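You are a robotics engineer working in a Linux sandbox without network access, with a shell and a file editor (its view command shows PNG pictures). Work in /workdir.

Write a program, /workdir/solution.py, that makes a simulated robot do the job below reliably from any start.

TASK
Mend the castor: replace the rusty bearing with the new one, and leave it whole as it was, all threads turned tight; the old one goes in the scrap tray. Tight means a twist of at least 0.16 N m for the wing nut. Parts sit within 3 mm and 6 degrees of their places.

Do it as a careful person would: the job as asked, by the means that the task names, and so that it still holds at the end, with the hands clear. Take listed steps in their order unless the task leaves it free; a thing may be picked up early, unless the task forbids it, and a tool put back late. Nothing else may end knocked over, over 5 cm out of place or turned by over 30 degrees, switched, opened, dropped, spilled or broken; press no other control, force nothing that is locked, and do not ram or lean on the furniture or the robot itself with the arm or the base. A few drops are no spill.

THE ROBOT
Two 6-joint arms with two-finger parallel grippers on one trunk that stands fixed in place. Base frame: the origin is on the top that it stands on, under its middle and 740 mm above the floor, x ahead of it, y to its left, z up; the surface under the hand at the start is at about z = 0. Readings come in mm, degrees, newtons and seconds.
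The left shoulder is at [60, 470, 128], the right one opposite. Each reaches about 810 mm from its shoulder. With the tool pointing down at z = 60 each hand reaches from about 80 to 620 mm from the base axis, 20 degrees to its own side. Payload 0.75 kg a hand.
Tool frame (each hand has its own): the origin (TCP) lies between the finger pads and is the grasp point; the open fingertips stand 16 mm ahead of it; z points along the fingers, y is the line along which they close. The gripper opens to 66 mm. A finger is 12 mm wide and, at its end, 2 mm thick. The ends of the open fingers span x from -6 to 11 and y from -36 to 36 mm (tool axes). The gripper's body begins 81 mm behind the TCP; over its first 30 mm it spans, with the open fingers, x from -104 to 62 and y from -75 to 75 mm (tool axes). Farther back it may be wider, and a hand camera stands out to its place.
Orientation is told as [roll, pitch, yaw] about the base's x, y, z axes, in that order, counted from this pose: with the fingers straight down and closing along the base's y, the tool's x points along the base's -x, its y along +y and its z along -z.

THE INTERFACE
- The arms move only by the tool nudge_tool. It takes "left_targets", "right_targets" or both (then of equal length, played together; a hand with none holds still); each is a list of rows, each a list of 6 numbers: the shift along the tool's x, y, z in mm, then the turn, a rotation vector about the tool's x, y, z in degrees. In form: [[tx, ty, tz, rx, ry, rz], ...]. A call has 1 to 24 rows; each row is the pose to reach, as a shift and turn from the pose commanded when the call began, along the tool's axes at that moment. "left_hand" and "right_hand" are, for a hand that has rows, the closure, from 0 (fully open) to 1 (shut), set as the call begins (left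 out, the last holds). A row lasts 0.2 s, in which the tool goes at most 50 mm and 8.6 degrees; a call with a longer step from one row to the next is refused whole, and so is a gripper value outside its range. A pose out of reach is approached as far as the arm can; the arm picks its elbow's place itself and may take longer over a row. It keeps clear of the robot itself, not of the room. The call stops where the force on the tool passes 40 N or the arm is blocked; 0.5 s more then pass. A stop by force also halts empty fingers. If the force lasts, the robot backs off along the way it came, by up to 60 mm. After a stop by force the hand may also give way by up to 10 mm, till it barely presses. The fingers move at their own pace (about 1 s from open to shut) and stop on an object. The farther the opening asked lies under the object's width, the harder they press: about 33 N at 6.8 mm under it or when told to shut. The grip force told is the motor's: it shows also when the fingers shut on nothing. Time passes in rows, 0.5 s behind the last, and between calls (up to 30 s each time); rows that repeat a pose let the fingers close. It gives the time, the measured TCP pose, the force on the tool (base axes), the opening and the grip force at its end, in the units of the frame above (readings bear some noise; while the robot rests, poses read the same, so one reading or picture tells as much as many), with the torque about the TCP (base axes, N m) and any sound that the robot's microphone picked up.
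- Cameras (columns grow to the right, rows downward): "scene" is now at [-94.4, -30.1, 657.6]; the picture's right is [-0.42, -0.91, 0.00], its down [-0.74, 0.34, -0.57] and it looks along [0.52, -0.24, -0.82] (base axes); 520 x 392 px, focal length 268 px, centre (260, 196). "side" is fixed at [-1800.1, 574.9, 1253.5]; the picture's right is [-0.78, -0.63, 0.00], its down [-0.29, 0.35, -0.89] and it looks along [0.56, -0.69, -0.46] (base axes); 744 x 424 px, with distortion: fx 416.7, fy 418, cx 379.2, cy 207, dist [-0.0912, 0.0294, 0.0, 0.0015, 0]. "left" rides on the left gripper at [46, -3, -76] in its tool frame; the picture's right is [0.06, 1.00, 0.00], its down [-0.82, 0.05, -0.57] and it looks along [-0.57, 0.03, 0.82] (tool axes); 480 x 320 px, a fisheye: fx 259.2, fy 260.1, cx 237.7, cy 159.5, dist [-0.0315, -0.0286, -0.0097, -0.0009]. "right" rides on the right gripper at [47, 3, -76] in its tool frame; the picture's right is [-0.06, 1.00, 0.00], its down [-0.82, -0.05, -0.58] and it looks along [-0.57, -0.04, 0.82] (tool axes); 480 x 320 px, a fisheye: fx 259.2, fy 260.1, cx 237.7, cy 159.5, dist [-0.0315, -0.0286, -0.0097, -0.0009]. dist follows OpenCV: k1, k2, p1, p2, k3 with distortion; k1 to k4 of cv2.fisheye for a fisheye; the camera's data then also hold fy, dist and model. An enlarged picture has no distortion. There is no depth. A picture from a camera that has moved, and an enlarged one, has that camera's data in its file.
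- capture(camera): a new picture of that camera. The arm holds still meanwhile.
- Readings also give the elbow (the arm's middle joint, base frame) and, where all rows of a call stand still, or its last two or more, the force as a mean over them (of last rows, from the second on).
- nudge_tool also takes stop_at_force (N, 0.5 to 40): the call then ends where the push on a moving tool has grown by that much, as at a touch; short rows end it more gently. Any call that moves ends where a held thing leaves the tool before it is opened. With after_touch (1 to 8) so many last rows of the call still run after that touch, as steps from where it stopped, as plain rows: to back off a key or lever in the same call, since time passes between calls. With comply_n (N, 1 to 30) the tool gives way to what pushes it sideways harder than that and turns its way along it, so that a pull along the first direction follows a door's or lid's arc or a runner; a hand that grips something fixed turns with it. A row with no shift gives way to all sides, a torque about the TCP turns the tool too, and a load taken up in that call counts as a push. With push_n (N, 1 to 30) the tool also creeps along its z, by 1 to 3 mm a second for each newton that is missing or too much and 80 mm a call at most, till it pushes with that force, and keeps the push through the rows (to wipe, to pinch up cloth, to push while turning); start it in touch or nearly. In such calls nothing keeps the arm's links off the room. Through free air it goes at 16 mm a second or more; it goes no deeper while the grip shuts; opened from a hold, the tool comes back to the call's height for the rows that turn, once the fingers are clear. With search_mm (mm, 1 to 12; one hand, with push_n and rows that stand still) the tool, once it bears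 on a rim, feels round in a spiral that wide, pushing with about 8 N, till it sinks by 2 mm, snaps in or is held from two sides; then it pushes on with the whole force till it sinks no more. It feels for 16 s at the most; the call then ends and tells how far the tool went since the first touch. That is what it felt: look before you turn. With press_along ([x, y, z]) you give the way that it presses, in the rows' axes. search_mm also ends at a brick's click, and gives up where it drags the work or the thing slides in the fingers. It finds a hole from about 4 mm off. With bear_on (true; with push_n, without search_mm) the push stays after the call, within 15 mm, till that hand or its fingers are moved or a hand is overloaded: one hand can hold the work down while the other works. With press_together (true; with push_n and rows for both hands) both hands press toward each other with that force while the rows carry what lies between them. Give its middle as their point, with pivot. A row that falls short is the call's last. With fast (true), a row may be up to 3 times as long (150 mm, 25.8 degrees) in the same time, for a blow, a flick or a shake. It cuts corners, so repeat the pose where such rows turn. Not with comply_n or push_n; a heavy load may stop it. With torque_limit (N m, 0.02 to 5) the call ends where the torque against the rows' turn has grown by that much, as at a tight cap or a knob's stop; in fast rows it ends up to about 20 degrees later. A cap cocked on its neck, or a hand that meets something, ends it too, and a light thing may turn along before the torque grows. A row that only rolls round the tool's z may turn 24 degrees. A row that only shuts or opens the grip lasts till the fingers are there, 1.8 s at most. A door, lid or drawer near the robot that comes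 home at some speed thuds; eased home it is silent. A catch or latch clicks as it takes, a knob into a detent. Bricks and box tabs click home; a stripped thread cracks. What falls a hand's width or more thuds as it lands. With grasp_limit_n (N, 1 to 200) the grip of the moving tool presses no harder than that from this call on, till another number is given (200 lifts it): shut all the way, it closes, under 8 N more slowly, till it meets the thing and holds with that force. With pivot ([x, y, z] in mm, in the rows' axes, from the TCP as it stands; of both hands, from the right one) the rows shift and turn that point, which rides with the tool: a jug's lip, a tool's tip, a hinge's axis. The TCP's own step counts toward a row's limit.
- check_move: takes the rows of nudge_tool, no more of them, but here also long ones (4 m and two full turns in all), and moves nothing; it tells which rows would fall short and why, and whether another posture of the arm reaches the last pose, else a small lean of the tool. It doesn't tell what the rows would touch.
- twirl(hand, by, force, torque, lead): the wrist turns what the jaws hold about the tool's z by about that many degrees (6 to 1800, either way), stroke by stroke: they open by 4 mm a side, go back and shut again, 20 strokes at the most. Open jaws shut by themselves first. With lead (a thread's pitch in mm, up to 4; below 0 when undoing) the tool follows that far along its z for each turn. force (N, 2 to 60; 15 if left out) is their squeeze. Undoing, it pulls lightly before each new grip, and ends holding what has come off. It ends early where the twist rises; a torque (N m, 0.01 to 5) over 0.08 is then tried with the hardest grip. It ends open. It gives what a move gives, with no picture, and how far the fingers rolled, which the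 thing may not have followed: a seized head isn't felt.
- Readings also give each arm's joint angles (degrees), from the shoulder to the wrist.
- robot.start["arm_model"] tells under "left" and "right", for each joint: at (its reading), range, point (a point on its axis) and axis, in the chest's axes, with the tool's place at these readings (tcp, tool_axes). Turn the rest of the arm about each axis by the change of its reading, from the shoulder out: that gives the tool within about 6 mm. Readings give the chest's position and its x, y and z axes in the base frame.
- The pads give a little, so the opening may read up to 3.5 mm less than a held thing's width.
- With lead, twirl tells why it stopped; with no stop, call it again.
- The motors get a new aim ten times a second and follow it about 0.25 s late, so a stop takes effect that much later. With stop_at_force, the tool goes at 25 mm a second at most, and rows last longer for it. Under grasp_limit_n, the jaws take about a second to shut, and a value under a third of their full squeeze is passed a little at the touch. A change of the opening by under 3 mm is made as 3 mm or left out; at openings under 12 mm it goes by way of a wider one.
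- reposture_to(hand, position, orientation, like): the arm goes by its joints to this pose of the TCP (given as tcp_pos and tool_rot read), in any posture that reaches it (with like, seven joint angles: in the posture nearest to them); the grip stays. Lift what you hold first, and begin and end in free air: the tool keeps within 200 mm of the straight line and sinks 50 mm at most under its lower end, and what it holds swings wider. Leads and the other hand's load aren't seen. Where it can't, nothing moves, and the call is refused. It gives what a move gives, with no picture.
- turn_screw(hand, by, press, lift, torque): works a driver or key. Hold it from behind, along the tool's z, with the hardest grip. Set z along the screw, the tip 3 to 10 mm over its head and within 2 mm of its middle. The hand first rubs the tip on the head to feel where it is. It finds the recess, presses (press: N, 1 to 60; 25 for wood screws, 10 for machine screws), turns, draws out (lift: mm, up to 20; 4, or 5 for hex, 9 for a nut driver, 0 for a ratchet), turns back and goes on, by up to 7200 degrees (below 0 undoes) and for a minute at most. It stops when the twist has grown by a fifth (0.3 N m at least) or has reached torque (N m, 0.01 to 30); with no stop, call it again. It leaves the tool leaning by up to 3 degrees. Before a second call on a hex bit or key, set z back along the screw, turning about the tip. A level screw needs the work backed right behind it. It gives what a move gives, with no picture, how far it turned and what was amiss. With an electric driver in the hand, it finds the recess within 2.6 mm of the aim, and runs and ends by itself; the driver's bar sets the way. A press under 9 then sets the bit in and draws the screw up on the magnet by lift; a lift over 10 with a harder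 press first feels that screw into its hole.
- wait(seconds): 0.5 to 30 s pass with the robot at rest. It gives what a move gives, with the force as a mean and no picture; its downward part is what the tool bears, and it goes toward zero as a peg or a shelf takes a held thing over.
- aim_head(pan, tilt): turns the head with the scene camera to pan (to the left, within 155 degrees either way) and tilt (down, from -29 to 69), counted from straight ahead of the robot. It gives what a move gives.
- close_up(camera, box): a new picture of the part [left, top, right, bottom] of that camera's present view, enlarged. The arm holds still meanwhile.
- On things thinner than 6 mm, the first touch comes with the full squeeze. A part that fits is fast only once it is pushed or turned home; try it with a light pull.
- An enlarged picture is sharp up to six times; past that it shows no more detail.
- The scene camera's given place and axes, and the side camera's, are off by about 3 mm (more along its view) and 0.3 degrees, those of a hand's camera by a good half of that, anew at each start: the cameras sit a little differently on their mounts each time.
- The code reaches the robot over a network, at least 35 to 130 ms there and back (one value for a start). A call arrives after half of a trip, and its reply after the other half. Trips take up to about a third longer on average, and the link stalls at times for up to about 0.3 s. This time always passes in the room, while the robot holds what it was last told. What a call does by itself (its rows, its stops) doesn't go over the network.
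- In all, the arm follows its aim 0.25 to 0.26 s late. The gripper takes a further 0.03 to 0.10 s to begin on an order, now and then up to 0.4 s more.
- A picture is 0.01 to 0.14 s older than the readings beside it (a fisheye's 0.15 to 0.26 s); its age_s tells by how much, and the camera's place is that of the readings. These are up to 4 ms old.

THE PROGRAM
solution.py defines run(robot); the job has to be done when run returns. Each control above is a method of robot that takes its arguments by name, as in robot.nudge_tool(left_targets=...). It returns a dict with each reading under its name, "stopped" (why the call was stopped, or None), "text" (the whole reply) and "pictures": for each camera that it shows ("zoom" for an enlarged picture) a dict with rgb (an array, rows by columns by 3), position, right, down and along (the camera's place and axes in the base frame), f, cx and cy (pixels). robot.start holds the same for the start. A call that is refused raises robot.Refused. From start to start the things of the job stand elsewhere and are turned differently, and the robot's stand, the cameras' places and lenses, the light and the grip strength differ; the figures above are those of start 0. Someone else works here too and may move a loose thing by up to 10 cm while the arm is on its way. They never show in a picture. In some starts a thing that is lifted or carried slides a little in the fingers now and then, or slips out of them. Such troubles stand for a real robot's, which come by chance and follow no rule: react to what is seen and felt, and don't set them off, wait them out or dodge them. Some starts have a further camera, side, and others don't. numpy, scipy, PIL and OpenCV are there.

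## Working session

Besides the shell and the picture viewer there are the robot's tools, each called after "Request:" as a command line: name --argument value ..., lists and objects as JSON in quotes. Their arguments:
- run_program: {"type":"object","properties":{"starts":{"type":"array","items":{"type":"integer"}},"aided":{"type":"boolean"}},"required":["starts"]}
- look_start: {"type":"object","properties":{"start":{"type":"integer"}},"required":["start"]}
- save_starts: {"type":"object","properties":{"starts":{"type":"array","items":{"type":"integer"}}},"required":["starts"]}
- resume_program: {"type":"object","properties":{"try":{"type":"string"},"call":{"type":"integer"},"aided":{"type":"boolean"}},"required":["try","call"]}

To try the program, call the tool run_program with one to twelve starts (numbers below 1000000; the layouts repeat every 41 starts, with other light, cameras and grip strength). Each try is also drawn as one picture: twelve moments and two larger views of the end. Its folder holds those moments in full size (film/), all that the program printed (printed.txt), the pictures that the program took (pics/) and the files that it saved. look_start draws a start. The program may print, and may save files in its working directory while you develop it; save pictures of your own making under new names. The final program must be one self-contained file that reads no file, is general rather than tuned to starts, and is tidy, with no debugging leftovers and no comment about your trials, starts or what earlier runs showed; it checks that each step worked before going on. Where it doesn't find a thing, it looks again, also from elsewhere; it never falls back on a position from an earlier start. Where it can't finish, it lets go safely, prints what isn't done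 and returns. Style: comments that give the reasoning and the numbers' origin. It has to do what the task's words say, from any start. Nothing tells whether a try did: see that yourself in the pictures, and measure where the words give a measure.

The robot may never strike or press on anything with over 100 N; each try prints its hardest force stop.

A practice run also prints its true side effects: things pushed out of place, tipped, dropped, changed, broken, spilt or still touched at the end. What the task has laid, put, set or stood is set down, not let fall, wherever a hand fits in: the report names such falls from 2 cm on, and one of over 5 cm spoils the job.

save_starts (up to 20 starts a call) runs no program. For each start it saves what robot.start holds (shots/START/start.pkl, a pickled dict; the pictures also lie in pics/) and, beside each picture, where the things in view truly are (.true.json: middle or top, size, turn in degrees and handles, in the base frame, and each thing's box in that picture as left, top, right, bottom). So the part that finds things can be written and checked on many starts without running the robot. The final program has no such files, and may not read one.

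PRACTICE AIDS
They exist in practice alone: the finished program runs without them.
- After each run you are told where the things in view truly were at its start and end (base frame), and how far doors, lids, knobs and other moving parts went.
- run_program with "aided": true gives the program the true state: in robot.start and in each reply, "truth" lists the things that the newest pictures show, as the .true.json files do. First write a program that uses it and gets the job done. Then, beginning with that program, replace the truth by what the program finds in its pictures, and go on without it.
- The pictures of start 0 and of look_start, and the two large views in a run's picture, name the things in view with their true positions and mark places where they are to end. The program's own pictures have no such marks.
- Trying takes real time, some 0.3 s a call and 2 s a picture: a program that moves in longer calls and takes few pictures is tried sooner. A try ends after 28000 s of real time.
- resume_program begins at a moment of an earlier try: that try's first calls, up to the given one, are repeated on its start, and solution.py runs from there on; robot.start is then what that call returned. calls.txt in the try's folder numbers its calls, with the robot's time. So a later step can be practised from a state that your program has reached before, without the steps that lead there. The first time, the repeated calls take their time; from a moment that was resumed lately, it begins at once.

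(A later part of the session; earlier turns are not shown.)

Request:
run_program --starts '[13]' --aided true

```text
start 13: the program ran to its end; ended at 1153 s after 969 calls; force stops 0; side effects: none; picture: runs/028_start13/film.png
truly, at the start (base frame, mm): new bearing middle [116.0, 50.0, 5.0], turned 70.0 degrees; top race middle [350.0, 70.0, 141.0], turned -90.0 degrees; dust cover middle [350.0, 70.0, 151.0], turned -90.0 degrees; steel sleeve middle [350.0, 70.0, 172.0], turned -90.0 degrees; red bumper middle [350.0, 70.0, 168.0], turned -90.0 degrees; thick washer middle [350.0, 70.0, 190.0], turned -90.0 degrees; wing nut middle [350.0, 70.0, 206.0], turned -90.0 degrees; rusty bearing middle [350.0, 70.0, 133.0], turned -90.0 degrees; castor scrap top [330.0, -230.0, 4.0], turned -90.0 degrees; letter o tile middle [320.0, 515.0, 29.0], turned -90.0 degrees; rupee tile middle [235.0, 515.0, 29.0], turned -90.0 degrees; figure nine tile middle [320.0, 585.0, 29.0], turned -90.0 degrees; letter y tile middle [235.0, 585.0, 29.0], turned -90.0 degrees; figure one tile middle [405.0, 585.0, 29.0], turned -90.0 degrees; tile stand middle [320.0, 585.0, 8.0], turned -90.0 degrees; letter i tile middle [320.0, 655.0, 29.0], turned -90.0 degrees
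truly, at the end (base frame, mm): new bearing middle [116.0, 50.0, 5.0], turned 70.0 degrees; top race middle [350.0, 70.0, 141.0], turned -90.0 degrees; dust cover middle [233.0, 393.0, 6.0], turned 122.0 degrees; steel sleeve middle [368.0, 312.0, 15.0], turned -48.0 degrees; red bumper middle [444.0, 237.0, 11.0], turned -66.0 degrees; thick washer middle [235.0, 147.0, 3.0], turned -96.0 degrees; wing nut middle [351.0, 205.0, 12.0], turned -36.0 degrees; rusty bearing middle [350.0, 70.0, 133.0], turned -90.0 degrees; castor scrap top [330.0, -230.0, 4.0], turned -90.0 degrees; scrap tray middle [330.0, -230.0, 14.0], turned -90.0 degrees; leaflet middle [580.0, -242.0, 133.0], turned -90.0 degrees; valve ball middle [410.0, -650.0, 44.0], turned -90.0 degrees; green pump head middle [277.0, -660.0, 14.0], turned -90.0 degrees; pump spring middle [410.0, -705.0, 34.0], turned -90.0 degrees
Putting the steel sleeve aside: the place to set it down has changed
Putting the steel sleeve aside: the place to set it down has changed
Putting the steel sleeve aside: the place to set it down has changed
Putting the dust cover aside: the dust cover isn't on the stem
Putting the top race aside: the top race isn't on the stem
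Putting the top race aside: the top race isn't on the stem
Putting the top race aside: the top race isn't on the stem
Putting the rusty bearing in the scrap tray: the rusty bearing isn't on the stem
Putting the rusty bearing in the scrap tray: the rusty bearing isn't on the stem
Putting the rusty bearing in the scrap tray: the rusty bearing isn't on the stem
Putting the rusty bearing in the scrap tray: the rusty bearing isn't on the stem
Putting the rusty bearing in the scrap tray: the rusty bearing isn't on the stem
Putting the rusty bearing in the scrap tray: the rusty bearing isn't on the stem
Traceback (most recent call last):
  File "solution.py", line 1768, in run
    main(J)
    ~~~~^^^
  File "solution.py", line 1772, in main
    def main(J): J.mend()
                 ~~~~~~^^
  File "solution.py", line 1672, in mend
    self.persist(lambda: self.is_done(part, goal), lambda: self.advance(part, goal), f"Putting the {part.name} {goal}")
    ~~~~~~~~~~~~^^^^^^^^^^^^^^^^^^^^^^^^^^^^^^^^^^^^^^^^^^^^^^^^^^^^^^^^^^^^^^^^^^^^^^^^^^^^^^^^^^^^^^^^^^^^^^^^^^^^^^^
  File "solution.py", line 1660, in persist
    raise Impasse(f"{what}: {mishap}") from None
<run_path>.Impasse: Putting the rusty bearing in the scrap tray: the rusty bearing isn't on the stem
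left [('rusty bearing', 'in the scrap tray')] calls 969 pics 625 real 1333 cpu 244
```

```bash
cd /workdir; grep -n -E "STEP|MISHAP" runs/028*/notes.txt | cut -c1-110 | head -40; sed -n 8,62p runs/028*/notes.txt | cut -c1-190
```

```text
15:[12] == STEP wing nut stem -> aside t 14 cpu 2
266:[145] == STEP wing nut held -> aside t 219 cpu 11
278:[154] == STEP thick washer stem -> aside t 233 cpu 11
295:[166] == STEP thick washer held -> aside t 251 cpu 12
307:[175] == STEP red bumper stem -> aside t 264 cpu 12
325:[188] == STEP red bumper held -> aside t 284 cpu 13
337:[197] == STEP steel sleeve stem -> aside t 298 cpu 13
357:[212] == STEP steel sleeve held -> aside t 320 cpu 14
597:[254] !! MISHAP the place to set it down has changed check_ground<set_down<advance<persist
598:[254] == STEP steel sleeve held -> aside t 367 cpu 30
604:[261] !! MISHAP the place to set it down has changed check_ground<set_down<advance<persist
605:[261] == STEP steel sleeve held -> aside t 382 cpu 30
611:[267] !! MISHAP the place to set it down has changed check_ground<set_down<advance<persist
612:[267] == STEP steel sleeve held -> aside t 391 cpu 30
623:[275] == STEP dust cover stem -> aside t 404 cpu 31
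694:[287] !! MISHAP the dust cover isn't on the stem confirm<grip_on_stem<advance<persist
697:[289] == STEP dust cover lost -> aside t 416 cpu 34
730:[299] == STEP top race stem -> aside t 421 cpu 35
804:[312] !! MISHAP the top race isn't on the stem confirm<grip_on_stem<advance<persist
807:[314] == STEP top race lost -> aside t 434 cpu 39
1173:[396] !! MISHAP the top race isn't on the stem confirm<find_again<advance<persist
1176:[398] == STEP top race lost -> aside t 522 cpu 60
1549:[479] !! MISHAP the top race isn't on the stem confirm<find_again<advance<persist
1552:[481] == STEP top race lost -> aside t 609 cpu 82
1752:[527] == STEP rusty bearing stem -> in the scrap tray t 660 cpu 95
1837:[541] !! MISHAP the rusty bearing isn't on the stem confirm<grip_on_stem<advance<persist
1840:[543] == STEP rusty bearing lost -> in the scrap tray t 678 cpu 98
2243:[626] !! MISHAP the rusty bearing isn't on the stem confirm<find_again<advance<persist
2246:[628] == STEP rusty bearing lost -> in the scrap tray t 773 cpu 126
2627:[707] !! MISHAP the rusty bearing isn't on the stem confirm<find_again<advance<persist
2630:[709] == STEP rusty bearing lost -> in the scrap tray t 865 cpu 152
3050:[795] !! MISHAP the castor doesn't look as it should sight<gauge<confirm<find_again
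3056:[796] !! MISHAP the castor doesn't look as it should sight<gauge<confirm<find_again
3097:[800] !! MISHAP the rusty bearing isn't on the stem confirm<find_again<advance<persist
3100:[802] == STEP rusty bearing lost -> in the scrap tray t 966 cpu 187
3427:[874] !! MISHAP the castor doesn't look as it should sight<gauge<confirm<find_again
3433:[875] !! MISHAP the castor doesn't look as it should sight<gauge<confirm<find_again
3472:[879] !! MISHAP the castor doesn't look as it should sight<gauge<confirm<find_again
3478:[880] !! MISHAP the castor doesn't look as it should sight<gauge<confirm<find_again
3484:[881] !! MISHAP the castor doesn't look as it should sight<gauge<confirm<find_again
[8]     l swing<travel 4 tip [241.1 373.6 302.6] F [-4. -2. -4.] Tz 0.09 gap 65.90 j7 0 
[9]     l open<use 1 tip [241.2 373.6 302.7] F [-3.  0. -2.] Tz 0.09 gap 65.90 j7 0 
[10]   fit 4 calibrate<use Fingers q 1.00 moved [-1.7  0.3  0.7  0.  -0.  -0. ] p [239.3 374.  318.8] tilt 165.5
[11]     l swing<travel 16 tip [305.3 132.1 235. ] F [-5.  9. -5.] Tz -0.03 gap 65.90 j7 0 
[12]   fit 5 meet_castor<begin Turned q 0.79 moved [ 6.8 -8.3 -2.9  2.  -1.7 -0. ] p [360.2  76.4  -2.7] tilt 2.6
[12]   fit 5 meet_castor<begin Turned q 0.78 moved [ 0.2 -0.2 -0.4  0.2 -0.   0. ] p [360.5  76.7  -3.1] tilt 2.8
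[12]   shift l [-2.8  4.4  2.3] [-2.2  1.7  0. ]
[12] == STEP wing nut stem -> aside t 14 cpu 2
[13]     l swing<travel 10 tip [353.2  68.9 241.5] F [-9. 12. -7.] Tz -0.12 gap 65.90 j7 0 
[14]     l trim<reach 4 tip [351.5  69.  245. ] F [ 1.  1. -1.] Tz -0.14 gap 65.90 j7 0 
[15]   fit 6 sight<gauge Turned q 0.79 moved [-1.   0.1 -0.6 -0.  -0.  -0. ] p [349.2  71.3  -0.6] tilt 0.0
[15]   shift l [-1.7  4.3  2.9] [-2.2  1.8  0. ]
[15]   fit 6 gauge<confirm wing nut q 0.41 moved [-0.1  0.1  0.   0.  -0.  -3.7] p [350.   71.4 193.3] tilt 0.0 yaw -4 TRUE [350.0, 70.0, 206.0] 194.00 -90.00 0
[15]   fit 6 gauge<confirm wing nut q 0.42 moved [-0.2  0.2  0.4 -0.  -0.   1.5] p [349.9  71.6 193.7] tilt 0.1 yaw 1 TRUE [350.0, 70.0, 206.0] 194.00 -90.00 0
[15]   fit 6 gauge<confirm wing nut q 0.43 moved [-0.   0.1  0.1 -0.  -0.  -4.4] p [349.9  71.6 193.9] tilt 0.1 yaw -3 TRUE [350.0, 70.0, 206.0] 194.00 -90.00 0
[15]   fit 6 gauge<confirm wing nut q 0.42 moved [-0.4  0.5  1.2 -0.  -0.1  5.9] p [349.7  71.9 194.5] tilt 0.1 yaw 6 TRUE [350.0, 70.0, 206.0] 194.00 -90.00 0
[15]   fit 6 gauge<confirm wing nut q 0.43 moved [-0.   0.   0.1 -0.  -0.  -5.5] p [349.7  71.9 194.7] tilt 0.1 yaw 0 TRUE [350.0, 70.0, 206.0] 194.00 -90.00 0
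[15]   fit 6 gauge<confirm wing nut q 0.37 moved [-0.1  0.  -0.1 -0.  -0.  -6.3] p [350.   71.3 193.2] tilt 0.0 yaw 39 TRUE [350.0, 70.0, 206.0] 194.00 -90.00 0
[15]   fit 6 gauge<confirm wing nut q 0.37 moved [-0.2  0.2  0.3 -0.  -0.  -6.5] p [349.9  71.5 193.6] tilt 0.0 yaw 39 TRUE [350.0, 70.0, 206.0] 194.00 -90.00 0
[15]   fit 6 gauge<confirm wing nut q 0.37 moved [-0.   0.   0.1 -0.  -0.  -0.1] p [349.8  71.5 193.7] tilt 0.1 yaw 38 TRUE [350.0, 70.0, 206.0] 194.00 -90.00 0
[15]   fit 6 gauge<confirm wing nut q 0.41 moved [-0.5  0.5  1.4 -0.  -0.1 -6.7] p [349.6  71.8 194.7] tilt 0.1 yaw 38 TRUE [350.0, 70.0, 206.0] 194.00 -90.00 0
[15]   fit 6 gauge<confirm wing nut q 0.41 moved [-0.   0.   0.1 -0.  -0.  -0.1] p [349.6  71.9 194.7] tilt 0.1 yaw 38 TRUE [350.0, 70.0, 206.0] 194.00 -90.00 0
[15]   fit 6 gauge<confirm wing nut q 0.77 moved [-0.1  0.1 -0.   0.  -0.   0.2] p [350.   71.4 193.3] tilt 0.0 yaw 90 TRUE [350.0, 70.0, 206.0] 194.00 -90.00 0
[15]   fit 6 gauge<confirm wing nut q 0.40 moved [-0.1  0.1 -0.  -0.  -0.   2.7] p [350.   71.4 193.3] tilt 0.0 yaw 138 TRUE [350.0, 70.0, 206.0] 194.00 -90.00 0
[15]   fit 6 gauge<confirm wing nut q 0.44 moved [-0.2  0.3  0.5 -0.  -0.   1.6] p [349.9  71.6 193.8] tilt 0.0 yaw 137 TRUE [350.0, 70.0, 206.0] 194.00 -90.00 0
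[15]   fit 6 gauge<confirm wing nut q 0.44 moved [-0.   0.1  0.2 -0.  -0.  -0.4] p [349.8  71.6 193.9] tilt 0.1 yaw 136 TRUE [350.0, 70.0, 206.0] 194.00 -90.00 0
[15]   fit 6 gauge<confirm wing nut q 0.81 moved [ -0.5   0.6   1.4  -0.   -0.2 -44.6] p [349.7  71.9 194.7] tilt 0.1 yaw 90 TRUE [350.0, 70.0, 206.0] 194.00 -90.00 0
[15]   fit 6 gauge<confirm wing nut q 0.82 moved [-0.   0.   0.2 -0.  -0.  -0.1] p [349.6  71.9 194.8] tilt 0.1 yaw 90 TRUE [350.0, 70.0, 206.0] 194.00 -90.00 0
[15]   colour left wing nut True 0.19 0.14 4.84 share 1.00
[16]     l line<reach 7 tip [347.8  73.5 193.6] F [-8. 11. -5.] Tz 0.05 gap 65.90 j7 0 
[17]     l trim<reach 4 tip [350.1  72.8 199.8] F [ 3. -4.  4.] Tz -0.15 gap 65.90 j7 0 
[18]     l trim<reach 4 tip [347.6  73.9 199.7] F [ 3. -5.  4.] Tz 0.04 gap 65.90 j7 0 
[19]   fit 7 sight<gauge Turned q 0.88 moved [-0.3  0.7  0.1 -0.2 -0.   0. ] p [349.8  71.3   0.1] tilt 0.2
[19]   shift l [-1.4  3.4  2.8] [-2.   1.8  0. ]
[19]   fit 7 gauge<confirm wing nut q 0.67 moved [-0.2 -0.1 -0.   0.   0.   0.4] p [349.4  71.8 194.8] tilt 0.0 yaw 91 TRUE [350.0, 70.0, 206.0] 194.00 -90.00 0
[19]   colour left wing nut True 0.19 0.14 4.50 share 1.00
[20]     l roll<grip_nut 2 tip [349.   75.2 199.7] F [-4.  6. -2.] Tz 0.17 gap 65.90 j7 -34 
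[21]     l trim<reach 4 tip [350.   75.5 200.2] F [-7.  9. -4.] Tz 0.11 gap 65.90 j7 -35 
[22]     l take<grip_nut 1 tip [349.4  75.2 198.8] F [ 6. -9.  8.] Tz 0.11 gap 22.10 j7 -35 
[23]     l roll<turn_nut 6 tip [348.   70.4 199.1] F [-4.  6. -0.] Tz -0.18 gap 22.40 j7 87 
[24]     l open<stroke 1 tip [348.7  69.5 198.8] F [1. 0. 0.] Tz -0.08 gap 65.60 j7 88 
[25]     l roll<stroke 8 tip [354.3  75.1 198.4] F [-6.  8. -4.] Tz 0.08 gap 65.60 j7 -87 
[26]   fit 8 sight<gauge Turned q 0.73 moved [-1.  -0.9 -0.2 -0.1 -0.4  0. ] p [350.2  70.2  -0.2] tilt 0.4
[26]   shift l [-0.   4.2  2.9] [-1.9  2.2  0. ]
[26]   fit 8 gauge<confirm wing nut q 0.46 moved [ 0.4 -0.4 -1.8  0.  -0.  -5.5] p [349.8  71.4 193.6] tilt 0.0 yaw -153 TRUE [350.0, 70.0, 206.0] 194.00 -11.00 0
[26]   fit 8 gauge<confirm wing nut q 0.48 moved [  0.3  -0.5  -2.2  -0.   -0.  -15.9] p [349.7  71.3 193.2] tilt 0.0 yaw -163 TRUE [350.0, 70.0, 206.0] 194.00 -11.00 0
[26]   fit 8 gauge<confirm wing nut q 0.74 moved [  0.   -0.   -0.   -0.   -0.  -30.5] p [349.7  71.2 193.1] tilt 0.1 yaw 166 TRUE [350.0, 70.0, 206.0] 194.00 -11.00 0
[26]   fit 8 gauge<confirm wing nut q 0.72 moved [  0.4  -0.4  -1.8  -0.   -0.  -11.4] p [349.8  71.4 193.6] tilt 0.0 yaw 166 TRUE [350.0, 70.0, 206.0] 194.00 -11.00 0
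[26]   colour left wing nut True 0.19 0.17 4.83 share 1.00
[27]     l roll<grip_nut 6 tip [348.8  74.5 198.7] F [-6. 10. -5.] Tz -0.15 gap 65.60 j7 39 
[28]     l trim<reach 4 tip [345.1  71.2 198.8] F [-10.  14.  -7.] Tz -0.11 gap 65.60 j7 40 
[29]     l trim<reach 4 tip [345.7  70.9 198.7] F [-2.  3.  1.] Tz -0.16 gap 65.60 j7 41 
[30]     l trim<reach 4 tip [346.3  73.2 196.3] F [-1.  2. -0.] Tz -0.04 gap 65.60 j7 41 
[31]     l take<grip_nut 1 tip [347.1  73.4 195.8] F [ 2. -4.  3.] Tz 0.00 gap 22.10 j7 41 
[32]     l roll<turn_nut 3 tip [347.6  70.3 195.9] F [-1.  4.  0.] Tz -0.17 gap 22.10 j7 88 
```

```bash
cd /workdir; cat > dev/n.sh <<'EOF'
#!/bin/sh
# n.sh RUN from to [grep -v pattern]   (call numbers)
awk -v a=$2 -v b=$3 '{n=substr($1,2)+0; if(n>=a&&n<=b)print}' /workdir/runs/$1*/notes.txt | grep -v -E "${4:-NOTHING}" | sed -E 's/ +/ /g; s/\[ /[/g; s/\.00? / /g; s/\.0,/,/g' | cut -c1-175
EOF
chmod +x dev/n.sh; dev/n.sh 028 120 153 'shift|colour' ; dev/n.sh 028 212 222 'shift' | head -30; dev/n.sh 028 275 278; dev/n.sh 028 299 303 | head -12;  dev/n.sh 028 527 531 | head -14
```

```text
[120] l roll<stroke 8 tip [352.3 72.8 206.9] F [-7. 9. -4.] Tz 0.13 gap 65.60 j7 -86 
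[121] fit 21 sight<gauge Turned q 0.89 moved [-0.4 0.7 -0. 0. 0.1 -0. ] p [349.5 72. -0. ] tilt 0.1
[121] fit 21 gauge<confirm wing nut q 0.78 moved [-0. -0.1 -0.1 0. -0. 0.9] p [349.9 71.3 202.9] tilt 0 yaw 34 TRUE [350, 70, 216.0] 204 -143 0
[121] fit 21 gauge<confirm wing nut q 0.47 moved [-0. -0. -0.1 0. -0. 0.9] p [349.9 71.3 202.9] tilt 0 yaw -1 TRUE [350, 70, 216.0] 204 -143 0
[121] fit 21 gauge<confirm wing nut q 0.79 moved [-0.1 -0.2 -0.3 0. -0.1 35.9] p [349.8 71.2 202.7] tilt 0 yaw 34 TRUE [350, 70, 216.0] 204 -143 0
[121] fit 21 gauge<confirm wing nut q 0.79 moved [-0. -0. -0.1 0. -0. 0. ] p [349.8 71.1 202.6] tilt 0 yaw 34 TRUE [350, 70, 216.0] 204 -143 0
[122] l roll<grip_nut 1 tip [353. 71.5 207.2] F [-6. 11. -4.] Tz 0.11 gap 65.60 j7 -91 
[123] l trim<reach 4 tip [354.5 72.6 207.2] F [-0. 0. 2.] Tz 0.14 gap 65.60 j7 -92 
[124] l take<grip_nut 1 tip [353.4 74.8 207. ] F [1. 1. 3.] Tz -0.03 gap 21.90 j7 -92 
[125] l roll<turn_nut 9 tip [347.8 70.9 207.4] F [-9. 14. -1.] Tz -0.12 gap 21.90 j7 88 
[126] l open<stroke 1 tip [348.3 69.8 207.3] F [-4. 8. -4.] Tz -0.06 gap 65.60 j7 88 
[127] l roll<stroke 8 tip [354.1 73.4 207.7] F [-1. 2. -0.] Tz 0.09 gap 65.60 j7 -86 
[128] fit 22 sight<gauge Turned q 0.86 moved [-0. 0.5 -0.3 0.1 -0.1 0. ] p [350.3 72.1 -0.3] tilt 0.1
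[128] fit 22 gauge<confirm wing nut q 0.82 moved [0.1 0. -0. -0. -0. 1.8] p [349.9 71.1 203.4] tilt 0 yaw -146 TRUE [350, 70, 216.0] 204 38 0
[128] fit 22 gauge<confirm wing nut q 0.49 moved [-0. -0. -0.1 0. -0. -9.4] p [349.8 71.1 203.4] tilt 0 yaw 168 TRUE [350, 70, 216.0] 204 38 0
[128] fit 22 gauge<confirm wing nut q 0.82 moved [0.1 0. 0. -0.1 -0. 36.7] p [349.9 71.1 203.5] tilt 0.1 yaw -146 TRUE [350, 70, 216.0] 204 38 0
[128] fit 22 gauge<confirm wing nut q 0.81 moved [0. 0. 0. -0. -0. 0.] p [349.9 71.1 203.5] tilt 0.1 yaw -145 TRUE [350, 70, 216.0] 204 38 0
[129] l roll<grip_nut 1 tip [355.2 72. 206. ] F [4. -6. 4.] Tz 0.10 gap 65.60 j7 -91 
[130] l trim<reach 4 tip [352.4 73.7 210.5] F [-9. 11. -6.] Tz 0.15 gap 65.60 j7 -91 
[131] l trim<reach 4 tip [354.5 72.4 208.8] F [1. -1. 1.] Tz -0.09 gap 65.60 j7 -91 
[132] l trim<reach 4 tip [353.8 73.3 208.5] F [2. -1. 2.] Tz -0.10 gap 65.60 j7 -91 
[133] l take<grip_nut 1 tip [352.1 73.8 208.6] F [-9. 14. -2.] Tz -0.03 gap 21.90 j7 -91 
[134] l roll<turn_nut 8 tip [348.8 70.9 208.6] F [6. -6. 6.] Tz -0.15 gap 21.90 j7 88 
[135] l open<stroke 1 tip [349. 71.3 208.7] F [-4. 5. -3.] Tz -0.01 gap 65.90 j7 88 
[136] l roll<stroke 8 tip [352.7 73.3 209.1] F [-1. 2. -1.] Tz 0.16 gap 65.90 j7 -86 
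[137] fit 23 sight<gauge Turned q 0.89 moved [-0.6 -0.2 0.1 -0.1 0.1 0. ] p [349.2 70.9 0.1] tilt 0.1
[137] fit 23 gauge<confirm wing nut q 0.80 moved [-0.1 -0.1 -1. -0. -0. 0.8] p [349.8 71.1 203.3] tilt 0 yaw 34 TRUE [350, 70, 216.0] 204 -142 0
[137] fit 23 gauge<confirm wing nut q 0.47 moved [-0. -0. -0.9 -0. -0. 0.8] p [349.8 71.1 203.4] tilt 0 yaw -1 TRUE [350, 70, 216.0] 204 -142 0
[137] fit 23 gauge<confirm wing nut q 0.81 moved [-0.1 -0.1 -1.2 -0. -0.1 35.8] p [349.8 71. 203.1] tilt 0.1 yaw 34 TRUE [350, 70, 216.0] 204 -142 0
[137] fit 23 gauge<confirm wing nut q 0.81 moved [-0. -0. -0.1 -0. -0. 0. ] p [349.8 71. 203.1] tilt 0.1 yaw 34 TRUE [350, 70, 216.0] 204 -142 0
[138] l roll<grip_nut 1 tip [353.1 72.6 208.9] F [2. -4. 3.] Tz 0.20 gap 65.90 j7 -91 
[139] l trim<reach 4 tip [354.4 73.8 208.2] F [-0. 2. 1.] Tz 0.12 gap 65.90 j7 -91 
[140] l trim<reach 4 tip [354.3 73.7 208. ] F [2. -3. 3.] Tz -0.02 gap 65.90 j7 -91 
[141] l take<grip_nut 1 tip [353.4 74.3 207.4] F [-6. 9. -1.] Tz -0.04 gap 21.90 j7 -91 
[142] l roll<unscrew 5 tip [349.2 75. 207.6] F [4. -2. 5.] Tz -0.14 gap 21.90 j7 0 
[143] l line<unscrew 3 tip [348.8 75.5 214.9] F [-10. 15. -8.] Tz 0.04 gap 21.90 j7 0 
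[144] l line<unscrew 2 tip [347.4 74.3 218.7] F [-11. 14. -9.] Tz -0.09 gap 21.90 j7 0 
[145] l line<unscrew 4 tip [350. 71.4 232.3] F [10. -13. 5.] Tz -0.14 gap 21.90 j7 2 
[145] == STEP wing nut held -> aside t 219 cpu 11
[146] l swing<travel 8 tip [292.9 143.3 242.2] F [8. -8. 4.] Tz -0.11 gap 21.90 j7 3 
[147] l swing<travel 13 tip [345. 211.3 75.2] F [0. -2. 5.] Tz 0.10 gap 21.90 j7 3 
[148] fit 24 check_load<check_ground wing nut q 0.74 moved [-1.3 0.7 0.2 1. 0.6 3.2] p [347.7 209.3 71.1] tilt 0.9 yaw 142 TRUE [348, 205, 84.0] 71 -36 1
[149] l line<reach 7 tip [347.1 211.1 15.2] F [1. -2. 3.] Tz 0.11 gap 21.90 j7 3 
[150] l press<set_down 8 tip [347.1 210.9 3.9] F [1. -2. 6.] Tz 0.06 gap 21.90 j7 3 3
[151] l open<set_down 1 tip [347.1 211.1 2.9] F [1. -1. 4.] Tz -0.13 gap 35.90 j7 3 
[152] l line<set_down 8 tip [345.4 211. 61.4] F [2. -3. -3.] Tz 0.06 gap 35.90 j7 2 
[153] l open<set_down 1 tip [345.6 210.9 61.7] F [0. -3. -4.] Tz 0.09 gap 65.90 j7 2 
[212] l line<move_on_stem 10 tip [347.5 73.4 252.9] F [-8. 12. -8.] Tz 0.13 gap 19.70 j7 1 
[212] == STEP steel sleeve held -> aside t 320 cpu 14
[213] l swing<travel 13 tip [364.6 313.7 154.2] F [8. -5. 1.] Tz -0.06 gap 19.70 j7 3 
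[214] l swing<travel 9 tip [364.7 316.5 82.8] F [1. 1. 3.] Tz -0.05 gap 19.70 j7 5 
[215] fit 36 check_load<check_ground steel sleeve q 0.78 moved [2.3 -1. -0.7 -0.3 0.2 0. ] p [367. 315.3 68.1] tilt 0.5 TRUE [368, 313, 83.0] 68 -48 1
[216] l swing<travel 16 tip [236.1 377.2 304.9] F [-1. -1. -6.] Tz 0.15 gap 19.70 j7 3 
[219] fit 38 find_tray<take_stock Box q 0.81 moved [-0.9 0.9 0. -0. -0. 0.1] p [331.6 -230.4 0. ] tilt 0 yaw 90
[220] fit 39 identify<search_view wing nut q 0.09 moved [2.5 1.1 0.6 -0.3 -0.2 2.9] p [312.5 498.5 0.6] tilt 0.3 yaw 3 TRUE [351, 205, 12.0] 0 -36 0
[220] fit 39 identify<search_view wing nut q 0.23 moved [9.9 0.7 1.6 -0.4 0. 2.4] p [319.9 498.1 1.6] tilt 0.4 yaw 47 TRUE [351, 205, 12.0] 0 -36 0
[220] fit 39 identify<search_view wing nut q 0.19 moved [0.7 1.8 0.3 0.1 0.1 -0.1] p [310.7 499.4 0.3] tilt 0.1 yaw 90 TRUE [351, 205, 12.0] 0 -36 0
[220] fit 39 identify<search_view wing nut q 0.09 moved [-3.8 -0.7 -0.7 0.1 -0.2 10.7] p [306.3 496.8 -0.7] tilt 0.1 yaw 146 TRUE [351, 205, 12.0] 0 -36 0
[220] fit 39 identify<search_view wing nut q 0.22 moved [0.1 0. 0. -0.1 -0. 0.1] p [319.9 498.1 1.6] tilt 0.5 yaw 48 TRUE [351, 205, 12.0] 0 -36 0
[220] fit 39 identify<search_view wing nut q 0.21 moved [0.1 0.1 -0.1 -0.2 -0.1 0.1] p [320. 498.1 1.6] tilt 0.6 yaw 48 TRUE [351, 205, 12.0] 0 -36 0
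[220] fit 39 identify<search_view wing nut q 0.21 moved [0. 0. -0. -0. -0. 0.] p [320. 498.1 1.5] tilt 0.7 yaw 48 TRUE [351, 205, 12.0] 0 -36 0
[220] fit 39 identify<search_view wing nut q 0.21 moved [0.4 0.3 -0.4 -0.2 -0.1 0.1] p [320.2 498.4 1.2] tilt 0.7 yaw 48 TRUE [351, 205, 12.0] 0 -36 0
[220] fit 39 identify<search_view wing nut q 0.21 moved [0. 0. -0. -0.1 -0. 0. ] p [320.3 498.4 1.2] tilt 0.7 yaw 48 TRUE [351, 205, 12.0] 0 -36 0
[221] fit 40 identify<search_view wing nut q 0.12 moved [-0.1 -10.3 -1.9 0.2 -0.1 -3.6] p [232.5 487.2 -1.9] tilt 0.3 yaw -4 TRUE [351, 205, 12.0] 0 -36 0
[221] fit 40 identify<search_view wing nut q 0.17 moved [-1.8 -1.6 -0.5 -0.4 0.1 4. ] p [230.7 495.8 -0.5] tilt 0.3 yaw 49 TRUE [351, 205, 12.0] 0 -36 0
[221] fit 40 identify<search_view wing nut q 0.21 moved [-1.9 1.7 0.2 0.6 0. 11.8] p [230.6 499.3 0.2] tilt 0.4 yaw 102 TRUE [351, 205, 12.0] 0 -36 0
[221] fit 40 identify<search_view wing nut q 0.15 moved [-3.3 -0.8 -0.6 0.1 -0.3 1.2] p [229.2 496.8 -0.6] tilt 0.3 yaw 136 TRUE [351, 205, 12.0] 0 -36 0
[221] fit 40 identify<search_view wing nut q 0.18 moved [0.2 -0.4 -0.2 0.4 0.4 -2.8] p [230.7 499. 0. ] tilt 0.9 yaw 99 TRUE [351, 205, 12.0] 0 -36 0
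[221] fit 40 identify<search_view wing nut q 0.19 moved [-0.3 -0. 0.1 0.7 0.1 4.4] p [230.4 499.4 0.3] tilt 0.9 yaw 106 TRUE [351, 205, 12.0] 0 -36 0
[221] fit 40 identify<search_view wing nut q 0.21 moved [0. -0. 0.1 0.2 0.1 0.3] p [230.3 499.5 0.4] tilt 1.1 yaw 107 TRUE [351, 205, 12.0] 0 -36 0
[221] fit 40 identify<search_view wing nut q 0.22 moved [-0.3 -0.4 0.7 0.5 0.8 0.3] p [230.2 499. 0.9] tilt 1.2 yaw 102 TRUE [351, 205, 12.0] 0 -36 0
[221] fit 40 identify<search_view wing nut q 0.21 moved [-0. -0. 0. 0. 0.1 0. ] p [230.1 499. 1. ] tilt 1.2 yaw 102 TRUE [351, 205, 12.0] 0 -36 0
[222] fit 41 identify<search_view wing nut q 0.13 moved [13.2 -2.3 2.1 0.3 1.4 5.5] p [410.4 495.3 2.1] tilt 1.4 yaw 6 TRUE [351, 205, 12.0] 0 -36 0
[222] fit 41 identify<search_view wing nut q 0.07 moved [2.1 2. 0.8 0.2 -0.1 -1.2] p [399.6 499.6 0.8] tilt 0.2 yaw 44 TRUE [351, 205, 12.0] 0 -36 0
[222] fit 41 identify<search_view wing nut q 0.19 moved [2.5 1.7 0.9 -0.5 0.4 6. ] p [399.9 499.1 0.9] tilt 0.6 yaw 96 TRUE [351, 205, 12.0] 0 -36 0
[222] fit 41 identify<search_view wing nut q 0.16 moved [2.3 2.1 0.9 0.5 0.2 -25.9] p [399.7 499.6 0.9] tilt 0.4 yaw 109 TRUE [351, 205, 12.0] 0 -36 0
[222] fit 41 identify<search_view wing nut q 0.19 moved [-0. -0. 0. -0.2 0.2 0. ] p [399.8 499. 0.9] tilt 0.9 yaw 96 TRUE [351, 205, 12.0] 0 -36 0
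[275] fit 74 spot_lying<set_down steel sleeve q 0.78 moved [-0.5 1.1 -1.2 1.3 2.7 -0. ] p [364.5 315.8 -1.2] tilt 3 TRUE [368, 312, 15.0] 0 -48 0
[275] colour left steel sleeve True 0.19 0.14 4.74 share 1.00
[275] shift l [-6.7 5.9 2.2] [-3.1 -0.7 -0.1]
[275] == STEP dust cover stem -> aside t 404 cpu 31
[276] l swing<travel 7 tip [360.4 313.9 147.3] F [0. -1. -6.] Tz 0.05 gap 65.60 j7 3 
[277] l swing<travel 16 tip [350.6 71.8 245.3] F [-8. 11. -8.] Tz 0.09 gap 65.60 j7 1 
[278] fit 75 sight<gauge Turned q 0.90 moved [-0.7 0.2 0.5 0.3 0.2 0. ] p [348.8 72.4 0.5] tilt 0.4
[278] shift l [-1. 3.8 2. ] [-2. 2.1 0. ]
[278] fit 75 gauge<confirm dust cover q 0.40 moved [0.9 -0.9 0.1 -0.1 -0.1 -0. ] p [351. 70.4 145.1] tilt 0.1 TRUE [233, 393, 6.0] 0 122 180
[278] fit 75 gauge<confirm dust cover q 0.82 moved [1.6 -1. -11.5 0.3 -0.3 -0. ] p [351.7 70.3 133.5] tilt 0.4 TRUE [233, 393, 6.0] 0 122 180
[278] fit 75 gauge<confirm dust cover q 0.84 moved [-0. -0.3 -1.4 0.1 -0.1 -0. ] p [351.7 70. 132. ] tilt 0.5 TRUE [233, 393, 6.0] 0 122 180
[299] fit 92 identify<search_view steel sleeve q 0.85 moved [-6.1 -7.1 -0.8 -0.4 0.1 -0. ] p [368.8 315.3 -0.8] tilt 0.4 TRUE [368, 312, 15.0] 0 -48 0
[299] fit 92 identify<search_view steel sleeve q 0.85 moved [-0.2 -0.1 0.3 -0.1 0. -0. ] p [368.6 315.1 -0.5] tilt 0.5 TRUE [368, 312, 15.0] 0 -48 0
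[299] colour scene steel sleeve True 0.19 0.14 4.82 share 0.78
[299] == STEP top race stem -> aside t 421 cpu 35
[300] l swing<travel 17 tip [349.3 73.5 239.3] F [-6. 11. -6.] Tz 0.05 gap 65.60 j7 1 
[301] l trim<reach 4 tip [350.4 71.7 243.4] F [-4. 6. -4.] Tz 0.10 gap 65.60 j7 1 
[302] fit 93 sight<gauge Turned q 0.92 moved [0.2 -0.3 -1.7 0.3 0.2 -0. ] p [349.7 71.9 -1.7] tilt 0.4
[302] shift l [1.4 0.7 -0.7] [-0. 3.7 0.1]
[302] fit 93 gauge<confirm top race q 0.81 moved [-0.4 0.7 -4. 0.2 0.1 -0. ] p [349.7 72. 133. ] tilt 0.2 TRUE [350, 70, 141.0] 137 -90 0
[303] fit 94 sight<gauge Turned q 0.92 moved [0.1 -0.1 -0.7 0.1 0.1 -0. ] p [349.9 71.5 -0.7] tilt 0.2
[303] shift l [1. 1.1 -0. ] [-0.1 3.6 0.1]
[303] fit 94 gauge<confirm top race q 0.93 moved [-0.5 0.7 -4.2 0.2 0.2 -0. ] p [349.6 72. 132.8] tilt 0.3 TRUE [350, 70, 141.0] 137 -90 0
[527] fit 270 identify<search_view top race q 0.58 moved [-4.1 -1.5 -1.6 -1.3 1.2 0. ] p [265.8 335.9 -1.6] tilt 1.8 TRUE [350, 70, 141.0] 137 -90 0
[527] fit 270 identify<search_view top race q 0.59 moved [0.1 0.1 -0. -0. 0.1 -0. ] p [265.8 336. -1.7] tilt 1.9 TRUE [350, 70, 141.0] 137 -90 0
[527] fit 270 identify<search_view top race q 0.55 moved [0.5 0.7 -0.2 -0.1 0.4 -0. ] p [266.2 336.6 -1.8] tilt 2.1 TRUE [350, 70, 141.0] 137 -90 0
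[527] fit 270 identify<search_view top race q 0.56 moved [-0.1 0.1 -0. 0. -0. 0. ] p [266.1 336.7 -1.9] tilt 2.1 TRUE [350, 70, 141.0] 137 -90 0
[527] fit 270 identify<search_view top race q 0.47 moved [1.7 0.1 0.6 -1.5 1.3 0. ] p [267.3 335.9 -1.1] tilt 3.8 TRUE [350, 70, 141.0] 137 -90 0
[527] fit 270 identify<search_view top race q 0.48 moved [0. -0. 0. -0. 0. 0.] p [267.4 335.9 -1.1] tilt 3.8 TRUE [350, 70, 141.0] 137 -90 0
[527] colour right top race True 0.19 0.12 3.89 share 0.67
[527] == STEP rusty bearing stem -> in the scrap tray t 660 cpu 95
[528] r swing<travel 17 tip [240.4 -376.2 304.8] F [5. 0. 4.] Tz 0.14 gap 65.90 j7 -13 
[529] l swing<travel 19 tip [351.7 71. 243.5] F [-7. 10. -6.] Tz -0.06 gap 65.60 j7 1 
[530] fit 271 sight<gauge Turned q 0.81 moved [-0.5 -0.7 -1.4 -0.2 1.1 -0. ] p [346.6 70.2 -1.4] tilt 1.1
[530] shift l [-0.6 2.7 0.5] [-1.7 2.2 0. ]
[530] fit 271 gauge<confirm rusty bearing q 0.35 moved [0.8 -1.3 0.9 -0. 0. 0. ] p [350.9 70. 128.9] tilt 0 TRUE [350, 70, 133.0] 128 -90 0
[530] fit 271 gauge<confirm rusty bearing q 0.88 moved [-2. 2.3 15.6 -0.3 -0.2 0. ] p [348.1 73.6 143.6] tilt 0.3 TRUE [350, 70, 133.0] 128 -90 0
```

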